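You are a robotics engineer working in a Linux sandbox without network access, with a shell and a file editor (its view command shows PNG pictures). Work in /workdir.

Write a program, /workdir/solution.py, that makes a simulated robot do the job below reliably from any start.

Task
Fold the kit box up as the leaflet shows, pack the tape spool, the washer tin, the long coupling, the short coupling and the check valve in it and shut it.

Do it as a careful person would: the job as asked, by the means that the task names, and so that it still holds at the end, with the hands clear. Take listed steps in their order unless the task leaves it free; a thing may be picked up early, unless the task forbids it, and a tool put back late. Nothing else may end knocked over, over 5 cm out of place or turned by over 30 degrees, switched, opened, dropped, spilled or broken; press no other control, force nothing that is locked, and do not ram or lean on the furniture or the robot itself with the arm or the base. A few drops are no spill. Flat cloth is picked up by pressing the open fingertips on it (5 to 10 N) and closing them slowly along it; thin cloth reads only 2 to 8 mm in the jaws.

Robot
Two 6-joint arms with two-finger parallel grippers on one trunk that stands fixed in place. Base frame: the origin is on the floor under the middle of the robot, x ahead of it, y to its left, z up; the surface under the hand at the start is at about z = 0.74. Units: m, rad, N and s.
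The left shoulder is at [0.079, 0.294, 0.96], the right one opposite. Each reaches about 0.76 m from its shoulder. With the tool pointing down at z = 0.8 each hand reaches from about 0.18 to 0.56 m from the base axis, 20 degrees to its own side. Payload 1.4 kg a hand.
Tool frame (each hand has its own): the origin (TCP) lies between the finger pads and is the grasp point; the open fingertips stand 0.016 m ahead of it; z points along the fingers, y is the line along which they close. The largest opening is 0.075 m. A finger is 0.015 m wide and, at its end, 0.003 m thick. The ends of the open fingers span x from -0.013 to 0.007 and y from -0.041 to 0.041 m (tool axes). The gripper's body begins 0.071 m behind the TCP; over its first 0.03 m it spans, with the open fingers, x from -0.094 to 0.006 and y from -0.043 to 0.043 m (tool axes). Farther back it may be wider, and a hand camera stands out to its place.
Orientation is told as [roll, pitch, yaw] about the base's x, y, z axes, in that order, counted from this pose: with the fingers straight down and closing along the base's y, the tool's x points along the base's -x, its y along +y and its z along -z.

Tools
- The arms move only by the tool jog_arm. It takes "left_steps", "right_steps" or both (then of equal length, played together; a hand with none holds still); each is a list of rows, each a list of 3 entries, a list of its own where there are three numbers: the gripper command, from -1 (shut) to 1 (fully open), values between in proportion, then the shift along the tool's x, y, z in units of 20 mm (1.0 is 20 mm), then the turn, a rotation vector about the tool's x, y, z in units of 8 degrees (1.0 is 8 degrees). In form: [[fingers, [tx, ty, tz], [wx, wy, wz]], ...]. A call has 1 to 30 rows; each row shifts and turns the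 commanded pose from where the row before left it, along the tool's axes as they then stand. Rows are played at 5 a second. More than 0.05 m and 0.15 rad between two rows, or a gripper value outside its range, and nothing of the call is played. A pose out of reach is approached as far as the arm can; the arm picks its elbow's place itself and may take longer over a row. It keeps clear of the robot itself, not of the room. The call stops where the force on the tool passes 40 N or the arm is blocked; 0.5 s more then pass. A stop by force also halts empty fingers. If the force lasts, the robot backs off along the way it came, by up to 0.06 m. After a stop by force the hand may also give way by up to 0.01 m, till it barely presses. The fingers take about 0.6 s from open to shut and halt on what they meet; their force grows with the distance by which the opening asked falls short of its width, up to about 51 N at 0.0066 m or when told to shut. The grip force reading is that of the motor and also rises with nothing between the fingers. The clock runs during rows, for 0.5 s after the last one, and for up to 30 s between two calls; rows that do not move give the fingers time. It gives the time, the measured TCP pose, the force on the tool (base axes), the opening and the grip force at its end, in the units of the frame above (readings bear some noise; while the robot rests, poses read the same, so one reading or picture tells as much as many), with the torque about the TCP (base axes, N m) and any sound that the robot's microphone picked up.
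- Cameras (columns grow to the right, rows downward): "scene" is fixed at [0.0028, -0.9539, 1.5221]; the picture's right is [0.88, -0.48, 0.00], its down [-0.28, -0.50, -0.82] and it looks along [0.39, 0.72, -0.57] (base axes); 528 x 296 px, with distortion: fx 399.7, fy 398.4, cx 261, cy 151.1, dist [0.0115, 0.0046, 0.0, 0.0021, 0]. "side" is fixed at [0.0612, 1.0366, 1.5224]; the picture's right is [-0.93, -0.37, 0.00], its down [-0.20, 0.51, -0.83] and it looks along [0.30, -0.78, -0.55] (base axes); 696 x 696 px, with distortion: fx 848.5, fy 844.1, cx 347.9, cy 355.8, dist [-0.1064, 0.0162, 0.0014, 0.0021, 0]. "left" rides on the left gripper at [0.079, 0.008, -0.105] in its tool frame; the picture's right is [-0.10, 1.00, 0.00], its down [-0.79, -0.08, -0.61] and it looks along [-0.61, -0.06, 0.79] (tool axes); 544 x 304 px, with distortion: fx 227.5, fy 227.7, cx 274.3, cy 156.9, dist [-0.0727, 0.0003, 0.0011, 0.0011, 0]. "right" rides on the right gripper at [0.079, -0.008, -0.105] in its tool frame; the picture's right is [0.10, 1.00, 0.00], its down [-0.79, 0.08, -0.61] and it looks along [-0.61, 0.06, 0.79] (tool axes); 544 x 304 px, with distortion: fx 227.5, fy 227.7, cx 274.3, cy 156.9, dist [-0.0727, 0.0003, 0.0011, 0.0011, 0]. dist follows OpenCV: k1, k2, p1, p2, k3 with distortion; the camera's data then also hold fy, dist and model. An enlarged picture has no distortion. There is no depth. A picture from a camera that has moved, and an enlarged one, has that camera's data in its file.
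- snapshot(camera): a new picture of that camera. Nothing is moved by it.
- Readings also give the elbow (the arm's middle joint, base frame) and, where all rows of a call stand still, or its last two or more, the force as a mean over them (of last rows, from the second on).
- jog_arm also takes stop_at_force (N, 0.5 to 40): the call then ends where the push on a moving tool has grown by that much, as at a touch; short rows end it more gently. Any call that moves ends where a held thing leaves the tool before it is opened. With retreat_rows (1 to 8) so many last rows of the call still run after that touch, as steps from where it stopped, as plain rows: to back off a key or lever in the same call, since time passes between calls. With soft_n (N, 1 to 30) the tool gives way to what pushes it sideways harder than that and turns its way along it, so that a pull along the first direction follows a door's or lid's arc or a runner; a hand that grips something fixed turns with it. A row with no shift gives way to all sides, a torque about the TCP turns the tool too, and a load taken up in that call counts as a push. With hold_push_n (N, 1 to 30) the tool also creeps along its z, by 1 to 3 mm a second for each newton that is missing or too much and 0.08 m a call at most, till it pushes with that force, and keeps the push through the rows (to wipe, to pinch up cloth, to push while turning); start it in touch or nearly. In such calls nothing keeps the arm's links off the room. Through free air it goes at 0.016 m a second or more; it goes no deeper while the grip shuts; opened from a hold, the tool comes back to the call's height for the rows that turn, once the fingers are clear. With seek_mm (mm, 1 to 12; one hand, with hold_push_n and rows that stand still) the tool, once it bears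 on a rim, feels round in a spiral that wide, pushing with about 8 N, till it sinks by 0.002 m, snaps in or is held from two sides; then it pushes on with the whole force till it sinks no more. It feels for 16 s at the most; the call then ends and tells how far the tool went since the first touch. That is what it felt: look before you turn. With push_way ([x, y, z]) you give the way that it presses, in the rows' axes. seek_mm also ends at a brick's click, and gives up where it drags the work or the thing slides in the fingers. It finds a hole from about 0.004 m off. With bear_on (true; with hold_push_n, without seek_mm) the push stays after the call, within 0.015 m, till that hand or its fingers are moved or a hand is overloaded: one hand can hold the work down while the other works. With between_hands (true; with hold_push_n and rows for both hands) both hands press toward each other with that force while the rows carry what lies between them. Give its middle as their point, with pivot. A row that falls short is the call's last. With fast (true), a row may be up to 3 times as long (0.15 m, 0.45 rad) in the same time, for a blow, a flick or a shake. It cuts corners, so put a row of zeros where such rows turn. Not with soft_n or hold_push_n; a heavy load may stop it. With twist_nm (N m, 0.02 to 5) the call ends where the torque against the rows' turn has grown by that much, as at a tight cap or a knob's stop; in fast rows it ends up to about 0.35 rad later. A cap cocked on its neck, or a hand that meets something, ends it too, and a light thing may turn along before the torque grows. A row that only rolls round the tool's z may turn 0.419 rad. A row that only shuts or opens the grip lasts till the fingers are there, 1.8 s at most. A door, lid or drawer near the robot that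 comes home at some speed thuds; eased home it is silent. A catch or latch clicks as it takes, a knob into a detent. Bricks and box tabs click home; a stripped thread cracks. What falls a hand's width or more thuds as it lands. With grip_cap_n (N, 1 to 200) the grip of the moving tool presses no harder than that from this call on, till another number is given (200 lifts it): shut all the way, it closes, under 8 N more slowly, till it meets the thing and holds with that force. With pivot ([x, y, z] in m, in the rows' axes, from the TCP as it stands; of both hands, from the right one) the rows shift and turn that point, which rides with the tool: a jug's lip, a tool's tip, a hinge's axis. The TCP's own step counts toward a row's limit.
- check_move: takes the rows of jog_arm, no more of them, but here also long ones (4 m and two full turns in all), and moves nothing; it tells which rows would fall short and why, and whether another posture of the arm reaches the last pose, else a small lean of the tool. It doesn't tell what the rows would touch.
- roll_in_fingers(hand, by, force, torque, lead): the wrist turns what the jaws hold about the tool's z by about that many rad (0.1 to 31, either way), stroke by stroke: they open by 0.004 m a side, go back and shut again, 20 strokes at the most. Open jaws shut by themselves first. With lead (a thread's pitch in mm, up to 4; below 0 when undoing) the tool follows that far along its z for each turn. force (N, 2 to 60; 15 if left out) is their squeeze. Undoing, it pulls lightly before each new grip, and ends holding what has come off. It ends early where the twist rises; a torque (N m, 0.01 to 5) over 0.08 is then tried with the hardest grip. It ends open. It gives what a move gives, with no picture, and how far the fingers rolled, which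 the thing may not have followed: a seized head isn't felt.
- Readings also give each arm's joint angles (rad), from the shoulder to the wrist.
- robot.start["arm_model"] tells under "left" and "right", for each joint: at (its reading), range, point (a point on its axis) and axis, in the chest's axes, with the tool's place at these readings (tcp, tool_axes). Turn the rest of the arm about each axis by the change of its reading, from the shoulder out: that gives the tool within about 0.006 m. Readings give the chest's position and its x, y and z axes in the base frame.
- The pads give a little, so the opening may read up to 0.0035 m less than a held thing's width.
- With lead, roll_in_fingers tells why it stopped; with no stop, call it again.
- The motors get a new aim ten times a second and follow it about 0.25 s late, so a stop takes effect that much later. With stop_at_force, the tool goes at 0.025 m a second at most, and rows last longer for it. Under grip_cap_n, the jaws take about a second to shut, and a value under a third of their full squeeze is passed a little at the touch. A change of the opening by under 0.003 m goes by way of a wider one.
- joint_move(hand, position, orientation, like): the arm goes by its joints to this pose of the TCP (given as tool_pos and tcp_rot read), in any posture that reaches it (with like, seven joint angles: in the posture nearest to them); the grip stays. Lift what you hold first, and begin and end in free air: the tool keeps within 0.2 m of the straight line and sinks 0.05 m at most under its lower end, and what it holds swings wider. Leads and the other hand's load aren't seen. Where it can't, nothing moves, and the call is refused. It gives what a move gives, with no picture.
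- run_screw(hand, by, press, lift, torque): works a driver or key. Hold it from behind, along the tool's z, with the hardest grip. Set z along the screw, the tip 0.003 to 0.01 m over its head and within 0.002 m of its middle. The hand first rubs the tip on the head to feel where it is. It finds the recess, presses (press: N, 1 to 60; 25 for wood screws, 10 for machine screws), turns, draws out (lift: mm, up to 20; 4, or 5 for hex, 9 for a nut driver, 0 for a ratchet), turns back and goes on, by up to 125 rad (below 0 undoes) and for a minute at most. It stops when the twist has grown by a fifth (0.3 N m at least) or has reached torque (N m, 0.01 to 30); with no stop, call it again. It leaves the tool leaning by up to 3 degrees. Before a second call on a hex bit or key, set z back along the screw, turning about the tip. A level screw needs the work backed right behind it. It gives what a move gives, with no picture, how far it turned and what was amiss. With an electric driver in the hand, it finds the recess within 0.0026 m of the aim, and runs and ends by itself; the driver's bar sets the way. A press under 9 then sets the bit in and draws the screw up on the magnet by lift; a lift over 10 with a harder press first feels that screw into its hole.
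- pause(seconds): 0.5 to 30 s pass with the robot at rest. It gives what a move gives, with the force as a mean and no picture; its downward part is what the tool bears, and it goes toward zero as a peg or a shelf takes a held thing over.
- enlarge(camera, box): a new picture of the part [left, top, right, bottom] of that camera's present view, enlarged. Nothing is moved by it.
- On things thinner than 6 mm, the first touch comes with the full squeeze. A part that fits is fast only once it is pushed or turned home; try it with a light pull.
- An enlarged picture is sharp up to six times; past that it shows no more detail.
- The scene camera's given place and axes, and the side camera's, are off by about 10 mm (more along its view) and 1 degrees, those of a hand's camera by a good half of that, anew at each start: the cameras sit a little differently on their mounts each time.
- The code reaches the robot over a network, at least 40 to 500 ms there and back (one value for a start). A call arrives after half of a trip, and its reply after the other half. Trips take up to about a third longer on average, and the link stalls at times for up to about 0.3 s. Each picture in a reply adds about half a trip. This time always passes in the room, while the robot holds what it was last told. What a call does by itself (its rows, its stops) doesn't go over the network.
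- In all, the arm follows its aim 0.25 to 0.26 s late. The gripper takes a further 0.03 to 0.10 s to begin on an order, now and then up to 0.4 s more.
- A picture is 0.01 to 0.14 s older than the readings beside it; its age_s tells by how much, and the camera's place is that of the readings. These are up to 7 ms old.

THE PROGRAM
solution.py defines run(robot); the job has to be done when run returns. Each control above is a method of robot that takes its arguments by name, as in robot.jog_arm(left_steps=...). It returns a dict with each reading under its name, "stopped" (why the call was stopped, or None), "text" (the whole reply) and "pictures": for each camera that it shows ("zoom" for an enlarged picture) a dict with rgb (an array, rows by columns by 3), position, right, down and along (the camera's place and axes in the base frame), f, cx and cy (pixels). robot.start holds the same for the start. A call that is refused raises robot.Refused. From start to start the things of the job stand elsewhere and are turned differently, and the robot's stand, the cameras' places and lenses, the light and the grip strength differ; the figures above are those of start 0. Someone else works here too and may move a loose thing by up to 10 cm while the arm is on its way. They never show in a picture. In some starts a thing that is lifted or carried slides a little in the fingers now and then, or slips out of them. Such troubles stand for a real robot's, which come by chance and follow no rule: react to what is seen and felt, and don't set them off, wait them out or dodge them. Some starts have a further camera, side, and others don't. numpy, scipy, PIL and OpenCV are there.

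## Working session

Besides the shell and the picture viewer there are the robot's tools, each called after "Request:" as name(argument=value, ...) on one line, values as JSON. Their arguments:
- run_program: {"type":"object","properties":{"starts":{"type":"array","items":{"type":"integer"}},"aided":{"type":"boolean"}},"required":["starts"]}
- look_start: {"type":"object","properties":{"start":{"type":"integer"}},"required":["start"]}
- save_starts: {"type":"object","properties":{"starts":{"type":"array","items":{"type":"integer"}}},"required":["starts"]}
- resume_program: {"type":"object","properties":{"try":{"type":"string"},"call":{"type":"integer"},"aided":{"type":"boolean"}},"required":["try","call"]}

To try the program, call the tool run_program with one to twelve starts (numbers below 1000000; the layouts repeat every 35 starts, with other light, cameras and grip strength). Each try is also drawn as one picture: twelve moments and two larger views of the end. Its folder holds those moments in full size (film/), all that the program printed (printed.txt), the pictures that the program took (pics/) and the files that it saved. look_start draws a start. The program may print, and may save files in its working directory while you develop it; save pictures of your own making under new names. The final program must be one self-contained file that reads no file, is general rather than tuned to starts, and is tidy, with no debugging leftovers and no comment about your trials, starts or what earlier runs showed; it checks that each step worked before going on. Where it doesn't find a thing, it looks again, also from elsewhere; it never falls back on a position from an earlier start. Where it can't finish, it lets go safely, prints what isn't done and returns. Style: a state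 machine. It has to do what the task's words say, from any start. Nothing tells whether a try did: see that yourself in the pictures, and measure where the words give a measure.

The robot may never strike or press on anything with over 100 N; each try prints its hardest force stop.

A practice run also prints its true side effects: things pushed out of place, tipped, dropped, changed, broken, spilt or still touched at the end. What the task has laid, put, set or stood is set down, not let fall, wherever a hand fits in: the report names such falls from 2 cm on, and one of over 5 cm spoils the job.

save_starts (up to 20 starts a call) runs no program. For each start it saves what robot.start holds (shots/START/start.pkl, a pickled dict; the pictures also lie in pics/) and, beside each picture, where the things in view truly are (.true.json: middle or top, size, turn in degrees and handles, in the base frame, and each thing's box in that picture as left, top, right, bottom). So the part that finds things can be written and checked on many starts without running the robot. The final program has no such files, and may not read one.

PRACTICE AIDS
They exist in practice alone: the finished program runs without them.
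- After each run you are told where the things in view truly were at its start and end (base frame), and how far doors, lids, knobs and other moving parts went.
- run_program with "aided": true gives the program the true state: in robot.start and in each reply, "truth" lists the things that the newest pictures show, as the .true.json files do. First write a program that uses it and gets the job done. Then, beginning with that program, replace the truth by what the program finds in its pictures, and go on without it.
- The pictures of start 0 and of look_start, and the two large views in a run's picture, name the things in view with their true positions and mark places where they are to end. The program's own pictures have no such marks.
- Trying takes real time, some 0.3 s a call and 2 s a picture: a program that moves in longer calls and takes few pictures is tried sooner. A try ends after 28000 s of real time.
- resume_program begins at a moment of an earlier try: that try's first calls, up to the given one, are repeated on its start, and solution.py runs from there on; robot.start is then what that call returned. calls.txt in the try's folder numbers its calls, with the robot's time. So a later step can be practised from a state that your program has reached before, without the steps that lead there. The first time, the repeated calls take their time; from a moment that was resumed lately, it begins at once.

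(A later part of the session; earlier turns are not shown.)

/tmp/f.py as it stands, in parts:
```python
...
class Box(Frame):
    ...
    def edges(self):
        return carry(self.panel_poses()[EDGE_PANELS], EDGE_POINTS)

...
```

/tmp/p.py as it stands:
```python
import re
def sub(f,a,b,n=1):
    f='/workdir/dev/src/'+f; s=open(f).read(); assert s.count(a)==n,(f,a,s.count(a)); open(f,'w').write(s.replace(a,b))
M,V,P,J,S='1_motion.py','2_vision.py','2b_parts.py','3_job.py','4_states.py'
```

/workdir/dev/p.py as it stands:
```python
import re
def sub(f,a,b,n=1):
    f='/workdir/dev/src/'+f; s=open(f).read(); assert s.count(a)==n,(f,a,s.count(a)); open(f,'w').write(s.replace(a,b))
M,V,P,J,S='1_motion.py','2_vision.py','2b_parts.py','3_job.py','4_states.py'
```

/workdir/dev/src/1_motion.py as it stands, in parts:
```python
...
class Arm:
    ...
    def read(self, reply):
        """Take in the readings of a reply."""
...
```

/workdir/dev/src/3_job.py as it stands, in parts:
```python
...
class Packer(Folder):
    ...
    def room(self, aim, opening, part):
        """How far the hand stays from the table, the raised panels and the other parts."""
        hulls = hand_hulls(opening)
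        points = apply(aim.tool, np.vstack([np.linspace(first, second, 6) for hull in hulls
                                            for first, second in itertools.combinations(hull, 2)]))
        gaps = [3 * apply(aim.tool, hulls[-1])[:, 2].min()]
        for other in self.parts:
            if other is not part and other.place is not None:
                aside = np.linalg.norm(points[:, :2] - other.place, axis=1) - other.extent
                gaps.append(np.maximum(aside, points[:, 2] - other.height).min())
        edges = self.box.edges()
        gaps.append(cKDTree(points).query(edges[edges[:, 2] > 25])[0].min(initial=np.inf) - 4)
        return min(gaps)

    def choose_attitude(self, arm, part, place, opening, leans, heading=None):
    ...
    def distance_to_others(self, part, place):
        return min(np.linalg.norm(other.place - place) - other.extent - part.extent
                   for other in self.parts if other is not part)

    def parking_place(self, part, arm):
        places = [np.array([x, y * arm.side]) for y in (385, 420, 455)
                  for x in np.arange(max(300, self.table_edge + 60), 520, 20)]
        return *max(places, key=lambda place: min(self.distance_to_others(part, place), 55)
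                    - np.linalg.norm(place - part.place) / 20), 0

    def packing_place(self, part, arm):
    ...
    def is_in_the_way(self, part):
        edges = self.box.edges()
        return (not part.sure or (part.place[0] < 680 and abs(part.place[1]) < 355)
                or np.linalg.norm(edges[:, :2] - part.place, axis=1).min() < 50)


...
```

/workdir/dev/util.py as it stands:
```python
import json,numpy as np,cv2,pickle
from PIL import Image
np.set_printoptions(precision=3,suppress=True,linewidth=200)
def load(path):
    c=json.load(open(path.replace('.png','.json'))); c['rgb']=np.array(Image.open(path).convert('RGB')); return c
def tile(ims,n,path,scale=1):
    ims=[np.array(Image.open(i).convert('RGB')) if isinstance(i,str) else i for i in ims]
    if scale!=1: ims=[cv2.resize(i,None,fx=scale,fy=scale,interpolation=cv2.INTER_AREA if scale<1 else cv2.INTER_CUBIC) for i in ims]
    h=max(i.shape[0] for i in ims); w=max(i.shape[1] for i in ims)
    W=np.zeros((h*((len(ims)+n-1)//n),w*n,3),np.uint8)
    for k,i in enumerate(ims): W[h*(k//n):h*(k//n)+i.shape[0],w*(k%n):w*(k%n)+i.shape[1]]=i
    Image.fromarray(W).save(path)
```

```bash
cd /workdir; sed -n 1,400p dev/src/3_job.py
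```

```text
# ---------------------------------------------------------------- looking about

NEAR, FAR = -1, 1
SIDES = [("side", FAR), ("side", NEAR)]
EARS = [("ear", sx, sy) for sy in (-1, 1) for sx in (FAR, NEAR)]
WINGS = [("wing", NEAR), ("wing", FAR)]
LID_RIMS = WINGS + ["flap"]
# Fingertip places and attitudes of the left hand; the right hand takes their mirror images.
HOME = (330, 330, 170), (-45,)
OVERVIEW = (300, 260, 230), (0, -3)
TABLE_VIEWS = [((290, 300, 230), (0, -8)), ((400, 130, 210), (-10, 25)),
               ((430, 340, 200), (10, 25)), ((310, 440, 200), (20, -3, -10))]
# Attitudes and distances from which the flat blank is viewed.
BLANK_VIEWS = [(45, 5, 10, 330), (0, -5, -20, 300), (0, 0, 0, 280), (0, 0, 30, 330), (-45, 25, 0, 330),
               (-90, 0, 25, 310), (-100, 25, 0, 330), (-90, 0, -20, 310), (-60, 0, 0, 390)]


class Bench:
    """What is known about the table, the box and the parts, and ways to find it out."""

    def __init__(self, robot):
        self.driver = Driver(robot, self.obstacles)
        self.parts = list_parts()
        self.box = None
        self.table_edge = None
        self.front = self.rear = None       # the arms on the front wall's and the lid's side
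        self.searches = 0
        self.unsure = {}                    # the range of each hinge worked on since the last look
        self.mishaps = []                   # other sets of angles that this work may have left
        self.pinch_shifts = {}              # how much farther out each edge is to be pinched

    def obstacles(self):
        tops = [(*(part.place + part.extent * np.array(cos_sin(angle))), part.height)
                for part in self.parts if part.place is not None for angle in range(0, 360, 90)]
        return np.vstack([np.zeros((1, 3)), *tops, *([self.box.edges()] if self.box else [])])

    def go_home(self, arm):
        self.driver.travel(arm, Frame(mirror=arm.side).aim(*HOME, opening=0))
        self.driver.anchor(arm)

    def view_table(self, arm):
        """Pictures of the arm's half of the table; each search takes them from other places."""
        shift = np.array([(10, 45, -50), (0, 0, 0), (25, -50, -30)][self.searches % 3])
        for point, axes in TABLE_VIEWS:
            self.driver.travel(arm, Frame(mirror=arm.side).aim(point + shift, axes, opening=0))
            yield self.driver.photograph(arm)

    def view_blank(self, arm):
        """Pictures of the blank from many sides."""
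        frame = Frame(mirror=arm.side)
        for *axes, distance in BLANK_VIEWS:
            x, y, _ = frame.local(self.box.world((0, 60, 0))) if self.box else (430, 0, 0)
            aim = frame.aim((max(x, 340 + 30 * self.searches), y, 0), axes, opening=0,
                            by=np.array([79 - 0.37 * distance, 0, 0.93 * distance - 105]))
            for _ in range(20):
                if arm.leeway(aim) > 0.12 and apply(aim.tool, np.vstack(hand_hulls(0)))[:, 0].max() < 560:
                    self.driver.travel(arm, aim)
                    yield self.driver.photograph(arm)
                    break
                aim.tool[:3, 3] += 0.12 * (frame.world((340, 150, 150)) - aim.tool[:3, 3])

    def survey(self):
        """Find the blank, calibrate both arms on it, and find the table's edge and the parts."""
        arms, views, shots = self.driver.arms, [], []
        self.box = None
        self.searches += 1
        for arm in sorted(arms, key=lambda arm: -arm.side * arm.tool[1, 3]):
            self.go_home(arm)
        for arm in arms:
            for number, picture in enumerate(itertools.chain(self.view_table(arm), self.view_blank(arm))):
                shots.append((arm, arm.joints, picture, number < len(TABLE_VIEWS)))
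                blank, camera, information, fitting = max(
                    ((blank, *locate_camera(picture, blank)) for blank in search_blank(picture)),
                    key=lambda found: found[-1])
                if fitting > 0.66 and picture.silhouette(blank.solids())[picture.valid].sum() > 9000:
                    self.box = blank
                    views.append((arm, arm.joints, blank, camera, information))
            self.go_home(arm)
        mirror = np.sign(sum(view[2].mirror for view in views))
        views = [view for view in views if view[2].mirror == mirror]
        if not views:
            raise Setback("the flat box isn't in sight")
        self.box, misfits, correction = calibrate(arms, views)
        log('misfits', round(correction, 1), [view[0].name[0] for view in views].count('l'), len(views), np.sort(misfits)[-4:])
        agreeing = [view[0] for view, misfit in zip(views, misfits) if misfit < 4]
        if min(map(agreeing.count, arms)) < 4 or correction > 3.5 + self.searches:
            raise Setback("the views of the flat box disagree")
        self.rear, self.front = arms[::self.box.mirror]
        for arm, joints, picture, _ in shots:
            picture.camera = arm.true_pose(joints) @ arm.mount
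        self.table_edge = find_table_edge([shot[2] for shot in shots])
        self.note_parts([shot[2] for shot in shots if shot[3]], self.parts)

    def note_parts(self, pictures, parts, strictness=1):
        """Record where the pictures show the parts."""
        taken = [part.place for part in self.parts if part not in parts and part.place is not None]
        found = find_parts(pictures, parts, taken, strictness)
        for part in parts:
            part.place, part.heading, part.sure = found.get(part, (None, None, False))

    def find_lost_parts(self):
        """Search the table, half by half; returns whether the place of every part is then known."""
        def lost():
            return [part for part in self.parts if part.place is None]

        for strictness in (1, 1, 0.8, 0.55):
            self.searches += bool(lost())
            for arm in self.driver.arms:
                if lost():
                    self.go_home(self.driver.other(arm))
                    self.note_parts(list(self.view_table(arm)), lost(), strictness)
        return not lost()

    def take_station(self, arm):
        """Hover where the arm's camera sees its end of the box."""
        frame, y = Frame(mirror=self.box.mirror), self.box.y * self.box.mirror
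        if abs(self.box.yaw) > 12 or not -200 < y < 30:
            aim = Frame(mirror=arm.side).aim(*OVERVIEW, opening=0)
        elif arm is self.front:
            aim = frame.aim((425, y - 125, 185), (80,), opening=0)
        else:
            aim = frame.aim((325, y + 285, 215), (-80,), opening=0)
        self.driver.travel(arm, aim)
        self.driver.anchor(arm)

    def look(self):
        """Measure the box with both cameras; if it isn't as expected, also from elsewhere."""
        for arm in sorted(self.driver.arms, key=lambda arm: arm.side * arm.tool[1, 3]):
            self.take_station(arm)
        pictures = [self.driver.photograph(arm) for arm in self.driver.arms]
        if self.measure(pictures, 0, 0.62):
            return
        for arm in self.driver.arms:
            self.driver.travel(arm, Frame(mirror=arm.side).aim(*OVERVIEW, opening=0))
        pictures += [self.driver.photograph(arm) for arm in self.driver.arms]
        if not self.measure(pictures, 120, 0.4):
            raise Setback("the box doesn't look as it should")

    def measure(self, pictures, radius, least_fit):
        guesses = [self.box.bent(angles) for angles in ({}, *self.mishaps)]
        box, fitting = find_box(pictures, guesses, self.unsure, radius)
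        box = box.bent({name: np.clip(box.angles[name], *limits) for name, limits in self.unsure.items()})
        note_fit(pictures, box, fitting)
        if fitting > least_fit:
            self.box, self.unsure, self.mishaps = box, {}, []
        return fitting > least_fit

    def glance(self, arm):
        """Refine the box's place as seen by a hand that is about to work on it."""
        picture = self.driver.photograph(arm)
        box, fitting = fit_box([picture], self.box, {}, leeway=1.5)
        note_fit([picture], box, fitting)
        if fitting < 0.35:
            raise Setback("the box has moved")
        self.box = box


# ---------------------------------------------------------------- folding

class Folder(Bench):
    """The hand movements that fold the box. Places are given in the box's axes."""

    def slim(self, arm, lean=10, tilt=26):
        """An attitude that leaves the other hand the most room."""
        return (10, lean, -tilt) if arm is self.front else (-10, lean, tilt)

    def on_panel(self, panel, point, fingers, across, lean=0, **details):
        """An aim with the fingers in a panel's plane, one on each side of it."""
        z, x = np.r_[fingers, 0], np.r_[across, 0]
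        axes = panel[:3, :3] @ np.c_[x, np.cross(z, x), z] @ spin((0, -1, 0), lean)
        return self.box.aim(apply(panel, (*point, CARD / 2)), axes, **details)

    def felt(self, arm, point=TIP):
        """Where a point of the tool has got to, in the box's axes."""
        return self.box.local(apply(arm.tool, np.multiply(point, (1, self.box.mirror, 1))))

    def require_card(self, arm, what, layers=1):
        if not 2 * layers - 1 < arm.gap < 4 * layers + 2:
            raise Setback(f"the {what} isn't in the fingers")

    @contextlib.contextmanager
    def holding_down(self, arm, spot, push):
        """Pin the box to the table with one hand's fingertips."""
        def aim(height, force=0):
            return box.aim((*spot, height), self.slim(arm), force=(0, 0, -force), opening=0)

        box = self.box
        self.driver.travel(arm, aim(90))
        self.driver.go(arm, aim(10))
        self.driver.go(arm, aim(3), aim(1, push / 2), aim(0, push), stride=4)
        yield
        self.driver.go(arm, aim(2, 6), aim(6), aim(100))

    def usual_place(self, y):
        """The box's x, y and yaw for most work; y is counted toward the lid's side."""
        return np.array([np.clip(self.table_edge + 92, 385, 398), y * self.box.mirror, 0.0])

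    def bring(self, y, least_x=0, most_x=np.inf, tolerance=15):
        """Slide the box square to the robot, to a y counted toward the lid's side."""
        goal = self.usual_place(y)
        goal[0] = np.clip(goal[0], least_x + 6, most_x - 6)
        for attempt in range(6):
            box = self.box
            if (np.abs(goal - (box.x, box.y, box.yaw)) < np.array([13, tolerance, 5]) * (1 + attempt / 4)).all() \
                    and least_x <= box.x <= most_x:
                return
            if box.angles["side", NEAR] > 60:
                self.carry_by_wall(goal)
            else:
                self.drag(goal, by_corners=attempt > 1)
            self.look()
        raise Setback("the box won't slide into place")

    def drag(self, goal, by_corners):
        """Slide the flat blank toward a goal (x, y, yaw) under one fingertip of each hand.

        If the card is too slippery for that, they stand in inner corners of its outline instead.
        """
        def stage(share):
            moved = box.changed([], start + share * (goal - start))
            moved.x -= max(0, far_side(moved) - farthest)
            return moved

        def far_side(blank):
            return np.vstack(blank.solids())[:, 0].max()

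        def fingertip(arm, share, height=0, push=0, sliding=False):
            (x, y), axes = touches[arm]
            if (x, y) in corners(arm):
                x, height = x - 7 * sliding * np.sign(x), height - CARD
            point = stage(share).world((x, y, height))
            way = stage(share + 0.01).world((x, y, height)) - point
            force = sliding * (push / 2 * way / (np.linalg.norm(way) + 0.02) + extra[arm]) - push * UP
            return level.aim(level.local(point), axes, force=level.local(force), opening=0)

        def lag(arm):
            return (apply(arm.target, TIP) - apply(arm.tool, TIP)) * (1, 1, 0)

        def corners(arm):
            x, y = (103, -143) if arm is self.front else (95, 279)
            return [(-np.copysign(x, box.local(stage(1).world((0, y, 0)))[0]), y)] * by_corners

        def drawback(pair):
            return sum(-500 if spot in corners(arm) else abs(spot[0]) + abs(spot[1] - best)
                       for arm, (spot, _), best in zip(arms, pair, (-40, 180)))

        def options(arm, share):
            slants = (8, 12), (-5, 15), (12, 22), (24, 16), (34, 12)
            for spot in (*corners(arm), *itertools.product((0, -55, 55), (-160, -100, -30, 40, 100, 170, 240))):
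                points = [stage(part).world((*spot, 30)) for part in (0, share)]
                if min(point[0] for point in points) > self.table_edge + 25:
                    for axes in (self.slim(arm, *slant) for slant in slants):
                        if all(arm.leeway(level.aim(level.local(point), axes)) > 0.2 for point in points):
                            yield spot, axes
                            break

        box, arms = self.box, (self.front, self.rear)
        start, level = np.array([box.x, box.y, box.yaw]), Frame(mirror=box.mirror)
        farthest = max(far_side(box), far_side(box.changed([], goal)))
        for share in (1, 0.5, 0.25):
            pairs = [pair for pair in itertools.product(*(options(arm, share) for arm in arms))
                     if pair[1][0][1] - pair[0][0][1] >= 200]
            if pairs:
                break
        else:
            raise Setback("the blank is out of reach")
        touches, extra, load = dict(zip(arms, min(pairs, key=drawback))), dict.fromkeys(arms, 0), 8
        log('  touches', *touches.values(), share)
        for arm in arms:
            self.driver.travel(arm, fingertip(arm, 0, 40))
        self.driver.move({arm: [fingertip(arm, 0, 8), fingertip(arm, 0, 3), fingertip(arm, 0, 2, load)]
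                          for arm in arms}, 8)
        count = int(np.abs((goal - start) * (1, 1, 3)).max() * share / 7) + 2
        first_lag, parts = {arm: lag(arm) for arm in arms}, np.linspace(0, share, count)
        self.box = stage(share)
        for _ in range(7):
            self.driver.move({arm: [fingertip(arm, part, 2, load, True) for part in parts] for arm in arms})
            behind = {arm: lag(arm) - first_lag[arm] for arm in arms}
            log('  drag', *behind.values())
            if max(map(np.linalg.norm, behind.values())) < 4:
                break
            extra, parts = {arm: extra[arm] + np.clip(0.2 * behind[arm], -2.5, 2.5) for arm in arms}, [share]
        self.driver.move({arm: [fingertip(arm, share, 2, 5), fingertip(arm, share, 4), fingertip(arm, share, 40)]
                          for arm in arms})

    def carry_by_wall(self, goal, tipping=0):
        """Grip a wall and move the box to a goal (x, y, yaw).

        On the way it is tipped about the front (above 0) or back wall's crease, which bends
        that crease against the table.
        """
        def aim(tip=0, height=0, **details):
            crease = about(np.array([0, -np.sign(tipping) * HALF_Y, CARD / 2]), (1, 0, 0), tip)
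            return self.on_panel(pose(height * UP) @ crease @ wall, *hold, **details)

        driver, box = self.driver, self.box
        arm = self.rear if tipping < 0 or (not tipping and box.y * box.mirror > 30) else self.front
        if tipping < 0:
            wall, hold = pose((0, 3.5, 0)) @ fold("front", 90), ((-30, -110), (0, 1), (-1, 0), 20)
        else:
            wall, hold = fold(("side", NEAR), 90), ((-116, -13), (1, 0), (0, 1 if arm is self.rear else -1))
        self.go_home(driver.other(arm))
        driver.travel(arm, aim(0, 70, opening=50))
        driver.go(arm, aim())
        driver.go(arm, *[aim(opening=0)] * 4)
        self.require_card(arm, "wall", 3 if tipping < 0 else 1)
        if tipping:
            driver.go(arm, *[aim(tip, force=-2 * UP) for tip in np.linspace(0, tipping, 7)[1:]])
            driver.go(arm, *[aim(tip) for tip in np.linspace(tipping, 0, 5)[1:]])
        self.box = box.changed([], goal)
        driver.go(arm, aim(), stride=12)
        driver.go(arm, *[aim(opening=35)] * 3, aim(0, 70))

    def crease(self, arm, edge, inward, yaw, lean, opening):
        """Start a fold in a flat panel; returns whether the pinch held to the end.

        One finger stands on the table at the panel's edge, the other pins the card behind the
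        crease; they squeeze, and the hand tips over the inner finger.
        """
        def outer(gap):
            return np.array([TIP[0], -sign * gap / 2, TIP[2]])

        def inner(gap):
            return outer(-gap)

        def by_outer(height, tilt=-5, gap=opening, **details):
            return self.box.aim(np.r_[edge, height] - margin * inward, (yaw, lean, sign * tilt), outer(gap), **details)

        def by_inner(tilt, gap, height=0, push=0, **details):
            return self.box.aim(pivot + height * UP, (yaw, lean, sign * tilt), inner(gap),
                                force=-push * UP, **details)

        driver, inward, push = self.driver, np.r_[inward, 0], 20
        shift = self.pinch_shifts.get(edge, 0)
        clearance = 3.3 + inward[0] + shift
        sign, margin = np.sign(attitude(yaw)[:, 1] @ inward), clearance + 0.5 - 2 * inward[0]
        driver.travel(arm, by_outer(60, opening=opening))
        self.glance(arm)
        driver.go(arm, by_outer(22), by_outer(12))
        for attempt in range(3):
            driver.go(arm, by_outer(8))
            driver.settle(arm)
            driver.go(arm, *[by_outer(-share, force=-share * push * UP) for share in (0, 0.5, 1)], stride=4)
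            landing = self.felt(arm, outer(opening)) - (*edge, 0)
            log('  table', self.felt(arm, outer(opening)))
            miss = landing @ inward + clearance
            if -2.5 < miss < 6 or attempt == 2:
                break
            driver.go(arm, by_outer(0), stride=4)
            margin += np.clip(miss, -4, 6)
        if landing[2] < -9:
            self.table_edge = max(self.table_edge, self.box.world((*edge, 0))[0] + 20)
            raise Setback("the finger has missed the table")
        driver.go(arm, *[by_outer(-1, 6 * share - 5, opening - min(15, 30 * share), force=-push * UP,
                                  force_at=(0, sign * (80 * min(share, 0.75) - 33), TIP[2]),
                                  opening=opening - 30 * share) for share in np.arange(1, 10) / 9], grip=16)
        gap, bitten = arm.gap, arm.squeeze > 5
        pivot = self.felt(arm, inner(gap))
        trace = [(round(arm.gap), round(arm.squeeze))]
        for tilt in range(3, 39, 7):
            driver.go(arm, by_inner(tilt, gap, push=push, opening=0), twist=0.04, grip=16 + tilt % 2 * 0.3)
            trace.append((round(arm.gap), round(arm.squeeze)))
            held = arm.squeeze > 3 and arm.gap > 20
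            if not held:
                break
            pivot, gap = pivot - inward * (gap - arm.gap), arm.gap
        log('  pinch', edge, held, trace)
        if tilt < 15:       # the finger began too far off to keep its bite, or else on top of the card
            self.pinch_shifts[edge] = (shift + (-2 if bitten else 3) + 6) % 14 - 6
        driver.go(arm, by_inner(tilt, gap, push=10, opening=gap + 5), by_inner(tilt, gap + 5, push=4),
                  by_inner(tilt, gap + 5, 10, opening=gap + 15), by_inner(10, gap, 70))
        return held

    def push_over(self, arm, name, along, radius, axes, presses):
        """Push a started panel upright with the shut fingers, then press it over.

        Each press is a list of (angle, force). The panel springs back by about 60 degrees.
        """
        def at_edge(angle, effort=1):
            cos, sin = cos_sin(angle)
            rise = max(0, 30 - angle / 3)
            overlap = np.interp(angle, (first, 80), (min(12, width * cos_sin(first)[1] - 2), width - radius))
            push = effort * (2.7 + angle / 70) / cos_sin(90 - angle - rise)[0]
            return self.box.aim(hinge + width * (UP * sin - inward * cos) - UP * overlap - 3 * inward, axes, pad,
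                                force=push * (np.array([inward, UP]).T @ cos_sin(rise)) + extra * inward)

        def at_face(angle, radius, push=0.0):
            cos, sin = cos_sin(angle)
            normal = inward * sin + UP * cos
            return self.box.aim(hinge + radius * (UP * sin - inward * cos) - CARD / 2 * normal, axes, pad,
                                force=push * normal, opening=0)

        def outside(height):
            return self.box.aim(hinge - inward * (width * cos_sin(first)[0] + 65 - width) + UP * height, axes, opening=0)

        def bearing():
            way = self.felt(arm, pad) - hinge
            return np.degrees(np.arctan2(way[2], -way @ inward)), np.hypot(way[2], way @ inward)

        driver, (_, point, axis), first = self.driver, HINGES[name], min(self.box.angles[name], 75)
```

View /workdir/runs/088_start34/film.png

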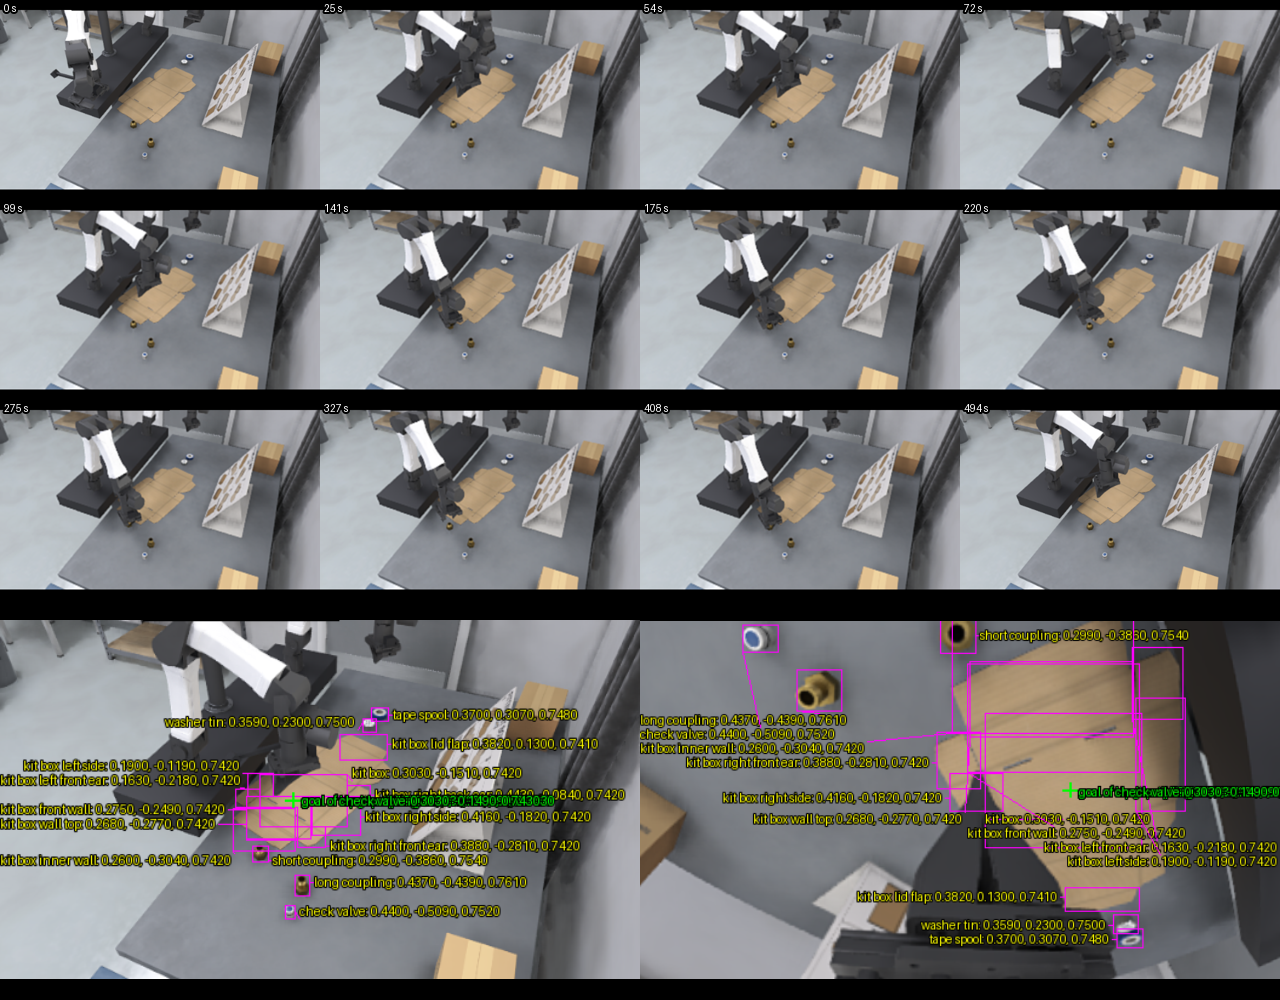

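```bash
cd /workdir; cat dev/end.py; cat dev/lay.py; python dev/lay.py 2>&1 | tail -40
```

```text
import sys,glob; sys.path.insert(0,'/workdir/dev')
from util import *
ims=[np.array(Image.open(d+'/film.png').convert('RGB'))[620:980] for p in sys.argv[1:] for d in sorted(glob.glob('/workdir/runs/'+p))]
tile(ims,1 if len(ims)<3 else 2,'/tmp/o.png',1 if len(ims)<3 else 0.6)
import sys; sys.path.insert(0,'/workdir/dev')
from cal import *
import glob
ims=[]; S=240
for s in range(20):
    st=pickle.load(open(f'shots/{s}/start.pkl','rb')); tr={}
    for f in glob.glob(f'shots/{s}/pics/*.true.json'):
        j=json.load(open(f)); 
        for t in (j if isinstance(j,list) else j['things']): tr[t['name']]=t
    ys=np.arange(0.68,-0.68,-1/S); xs=np.arange(0.95,0.05,-1/S); Y,X=np.meshgrid(ys,xs); P=np.c_[X.ravel(),Y.ravel(),np.full(X.size,.74)]
    out=np.zeros(X.shape+(3,),np.uint8)
    for cam in ('scene','side'):
        c=st['pictures'][cam]; u=proj(c,camT(c),P).reshape(X.shape+(2,)).astype('f')
        im=cv2.remap(c['rgb'],u[...,0],u[...,1],cv2.INTER_LINEAR); m=(im.sum(2)>0)&((im.sum(2)>200)|(out.sum(2)<200)); out[m]=im[m]
    px=lambda p:(int((0.68-p[1])*S),int((0.95-p[0])*S))
    k=tr['kit box']; a=np.radians(k['yaw']); R=rv([0,0,a])[:2,:2]
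    cv2.polylines(out,[np.array([px(p) for p in OUT@R.T+k['centre'][:2]])],True,(255,255,0))
    for n,col in (('tape spool',(0,0,255)),('washer tin',(255,255,255)),('long coupling',(255,0,0)),('short coupling',(255,120,0)),('check valve',(0,255,255)),('leaflet',(0,255,0))):
        if n in tr: cv2.circle(out,px(tr[n]['centre']),5,col,2)
    cv2.line(out,px((.168,.6)),px((.168,-.6)),(255,0,255)); cv2.putText(out,str(s),(3,15),0,.6,(255,0,0),2)
    ims.append(out)
tile(ims,5,'/tmp/o.png')
```

```bash
cd /workdir; nproc; python - <<'E'
exec(open('/workdir/dev/p.py').read())
sub(J,'''    def parking_place(self, part, arm):
        places = [np.array([x, y * arm.side]) for y in (385, 420, 455)
                  for x in np.arange(max(300, self.table_edge + 60), 520, 20)]
        return *max(places, key=lambda place: min(self.distance_to_others(part, place), 55)
                    - np.linalg.norm(place - part.place) / 20), 0
''','''    def distance_to_box(self, place):
        return np.linalg.norm(self.box.edges()[:, :2] - place, axis=1).min()

    def parking_place(self, part, arm):
        def merit(place):
            return (self.distance_to_box(place) > 65,
                    min(self.distance_to_others(part, place), 55) - np.linalg.norm(place - part.place) / 20)

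        return *max((np.array([x, y * arm.side]) for y in (385, 420, 455)
                     for x in np.arange(max(300, self.table_edge + 60), 520, 20)), key=merit), 0
''')
sub(J,'''        edges = self.box.edges()
        return (not part.sure or (part.place[0] < 680 and abs(part.place[1]) < 355)
                or np.linalg.norm(edges[:, :2] - part.place, axis=1).min() < 50)
''','''        return (not part.sure or (part.place[0] < 680 and abs(part.place[1]) < 355)
                or self.distance_to_box(part.place) < 50)
''')
E
grep -n "table_edge\|edge" runs/08[5-7]_start*/log.txt | head; grep -n "def find_table_edge" -A28 dev/src/2*.py; cat dev/src/9_dev.py
```

```text
2
runs/087_start148/log.txt:4:  edge 192 0.093
runs/087_start23/log.txt:4:  edge 204 0.044
runs/087_start27/log.txt:4:  edge 194 0.049
runs/087_start28/log.txt:4:  edge 200 0.048
runs/087_start29/log.txt:4:  edge 230 0.025
runs/087_start30/log.txt:4:  edge 188 0.088
dev/src/2b_parts.py:189:def find_table_edge(pictures):
dev/src/2b_parts.py-190-    """The x of the table's near edge: the line along y at which the pictures change most."""
dev/src/2b_parts.py-191-    xs, ys = np.arange(170, 350, 2), np.arange(-450, 450, 4)
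dev/src/2b_parts.py-192-    strength, seen = np.zeros(len(xs) - 4), np.zeros(len(xs) - 4)
dev/src/2b_parts.py-193-    for picture in pictures:
dev/src/2b_parts.py-194-        bare = picture.overhead(picture.valid & (picture.cardness < 0), xs, ys, 0) > 0.99
dev/src/2b_parts.py-195-        bare = cv2.erode(bare.astype(np.uint8), np.ones((9, 5), np.uint8))[2:-2]
dev/src/2b_parts.py-196-        shades = np.log(picture.overhead(picture.rgb, xs, ys, 0) + 10) @ [[0, -2], [1, 4], [0, -2]]
dev/src/2b_parts.py-197-        change = np.clip(shades[4:] - shades[:-4], -0.15, 0.15) * bare[..., None]
dev/src/2b_parts.py-198-        strength += np.linalg.norm(change.sum(axis=1), axis=1)
dev/src/2b_parts.py-199-        seen += bare.sum(axis=1)
dev/src/2b_parts.py-200-    strength /= seen + 150
dev/src/2b_parts.py-201-    log('  edge', xs[2 + strength.argmax()], round(strength.max(), 3))
dev/src/2b_parts.py-202-    return xs[2 + strength.argmax()] if strength.max() > 0.04 else xs[0]
dev/src/2b_parts.py-203-
dev/src/2b_parts.py-204-


# ======================= development harness (not in the final file)
import pickle, base64, io, time, traceback, builtins
np.set_printoptions(precision=1, suppress=True, linewidth=200, legacy='1.25')
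LOGF = open('log.txt', 'w')
def log(*a): builtins.print(*a, file=LOGF, flush=True)
def print(*a): log('PRINT', *a); builtins.print(*a)
class _P(pickle.Pickler):
    def persistent_id(s, o):
        if isinstance(o, Recorder): return 'ROBOT'
        return o.__name__ if isinstance(o, type) and globals().get(o.__name__) is o and o.__module__ == Arm.__module__ else None
class _U(pickle.Unpickler):
    def persistent_load(s, n): return globals().get(n)
def dumps(o):
    f = io.BytesIO(); _P(f).dump(o); return f.getvalue()
def loads(b): return _U(io.BytesIO(b)).load()
REC = dict(calls=[], pics=[], fits=[]); TRUTH = {}; OLD = {}
TN = {'front': 'front wall', 'top': 'wall top', 'inner': 'inner wall', 'back': 'back wall', 'lid': 'lid', 'flap': 'lid flap'}
def tname(n, mirror):
    if n in TN: return 'kit box ' + TN[n]
    s = 'kit box ' + ('left' if n[1] * mirror < 0 else 'right')
    return s + {'side': ' side', 'wing': ' lid wing', 'ear': (' front ear' if n[-1] < 0 else ' back ear')}[n[0]]
def short(n): return n if n in TN else n[0][0].upper() + 'nf'[n[1] > 0] + ('FB'[n[2] > 0] if len(n) > 2 else '')
def true_box(tr):
    k = tr['kit box']; m = 1 if abs(k['yaw']) < 90 else -1
    b = Box(k['centre'][0] * 1000, k['centre'][1] * 1000, k['yaw'] if m > 0 else wrap(k['yaw'] + 180), m)
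    b.angles = {n: tr.get(tname(n, m), {}).get('now', 0) for n in HINGES}; return b
def note_fit(pictures, box, fitting):
    REC['fits'].append(dict(pics=[p.index for p in pictures], box=box, fitting=fitting, before=copy.deepcopy(ROBOT.job.box), unsure=dict(ROBOT.job.unsure), mishaps=ROBOT.job.mishaps))
    t = true_box(TRUTH) if 'kit box' in TRUTH else None
    log(f'  FIT#{len(REC["fits"]) - 1} {fitting:.2f} {box.x:.1f} {box.y:.1f} {box.yaw:.1f}', f'({t.x:.0f} {t.y:.0f} {t.yaw:.0f})' if t else '',
        *[f'{short(n)}={a:.0f}' + (f'({t.angles[n]:.0f})' if t else '') for n, a in box.angles.items() if len(pictures) > 1 and (a or t and abs(t.angles[n]) > 3)])
class Recorder:
    def __init__(s, robot):
        s.robot = robot; s.start = robot.start; s.Refused = robot.Refused; s.n = 0; s.job = None; s.clock = 0
        for t in robot.start.get('truth') or []: TRUTH[t['name']] = t
    def __getattr__(s, name):
        def f(**k):
            r = getattr(s.robot, name)(**k); s.n += 1; s.clock = r.get('clock', s.clock)
            for t in r.get('truth') or []: TRUTH[t['name']] = t
            x = [l for l in r['text'].split('\n') if not l.startswith(('left_', 'right_', 'chest', 'clock')) and 'allow a turn' not in l and 'stops so far' not in l]
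            fr = [f for f in traceback.extract_stack() if f.name not in ('f', 'call', 'play', 'move', 'go', 'travel', 'settle', 'photograph')][-1]
            if x and name == 'jog_arm': log('   TEXT', s.n, fr.name, [l[:130] for l in x])
            if 'kit box' in TRUTH and name == 'jog_arm':
                t = true_box(TRUTH); now = {**{short(n): a for n, a in t.angles.items()}, 'x': t.x, 'y': t.y, 'yaw': t.yaw}
                ch = {n: a for n, a in now.items() if abs(a - OLD.get(n, 0)) >= 2}; OLD.update(ch)
                for p in (s.job.parts if s.job else []):
                    if p.name in TRUTH:
                        c = 1000 * np.array(TRUTH[p.name]['centre']) - TABLE_HEIGHT * UP
                        if np.abs(c - OLD.setdefault(p.name, c)).max() > 6:
                            OLD[p.name] = c
                            log('    part', s.n, fr.name, p.name, c.round().astype(int))
                if ch: log('    .', s.n, fr.name, *[f'{n}={a:.0f}' for n, a in ch.items()])
            arms = {a.name: dict(wanted=a.wanted, heading=a.heading, wrench=a.wrench, command=a.command) for a in s.job.driver.arms} if s.job else None
            REC['calls'].append(dict(n=s.n, name=name, by=fr.name, args={a: b if name != 'jog_arm' or not a.endswith('steps') else len(b) for a, b in k.items()}, arms=arms, r={a: b for a, b in r.items() if a not in ('pictures', 'truth')}))
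            return r
        return f
_init = Picture.__init__
def _rec_init(s, raw, camera, blockers, tint=1.02):
    _init(s, raw, camera, blockers, tint); s.index = len(REC['pics'])
    REC['pics'].append(dict(raw={k: v for k, v in raw.items() if k != 'rgb'}, camera=camera, blockers=blockers, tint=s.tint, truth=dict(TRUTH), call=len(REC['calls']) - 1))
Picture.__init__ = _rec_init
class Halt(Exception): pass
_step = Job.step
def _rec_step(s, state):
    open(f'state_{ROBOT.n}.pkl', 'wb').write(dumps((s, state.name, ROBOT.n, TRUTH)))
    log('==', state.name, 'call', ROBOT.n, 'clock', ROBOT.clock, 'real', round(time.time() - T0))
    if state.name == STOP or ROBOT.n > 1100 or s.searches > 7: raise Halt
    return _step(s, state)
Job.step = _rec_step
def run(robot):
    global ROBOT, T0
    ROBOT = Recorder(robot); T0 = time.time(); job = None
    REC['start'] = {k: v for k, v in robot.start.items() if k != 'pictures'}
    try:
        if STATE:
            job, name, ROBOT.n, tr = loads(base64.b64decode(STATE)); TRUTH.update(tr)
        else: job, name = Job(ROBOT), 'SURVEY'
        job.tries = dict.fromkeys(State, 0); vars(job).setdefault('disturbed', False)
        ROBOT.job = job; job.work(State[name])
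    except Halt: pass
    except Exception: log(traceback.format_exc()); print('EXC')
    finally:
        log('END clock', ROBOT.clock, 'real', round(time.time() - T0)); REC['job'] = job; open('rec.pkl', 'wb').write(dumps(REC))
```

```bash
cd /workdir; export OMP_NUM_THREADS=1 OPENBLAS_NUM_THREADS=1; time python dev/dry.py 34:170 2>&1 | tail -30
```

```text
===== 34:170
views 8
views 8
The box is folded, packed and shut.
  sim s 1319 {'SURVEY': 97, 'CLEAR': 83, 'CREASE_SI': 157, 'FOLD_SIDE': 92, 'FOLD_EARS': 187, 'CREASE_FR': 28, 'ROLL_FRON': 64, 'CREASE_LI': 201, 'FOLD_LID': 93, 'CREASE_BA': 43, 'PACK': 155, 'CHECK': 15, 'SHUT': 87, 'PRESS_HOM': 17} real 35
real	0m35.853s
user	0m35.736s
sys	0m0.109s
```

```bash
cd /workdir; python dev/end.py '088_start3[23]' '088_start5[5789]'
```

```text
(no output)
```

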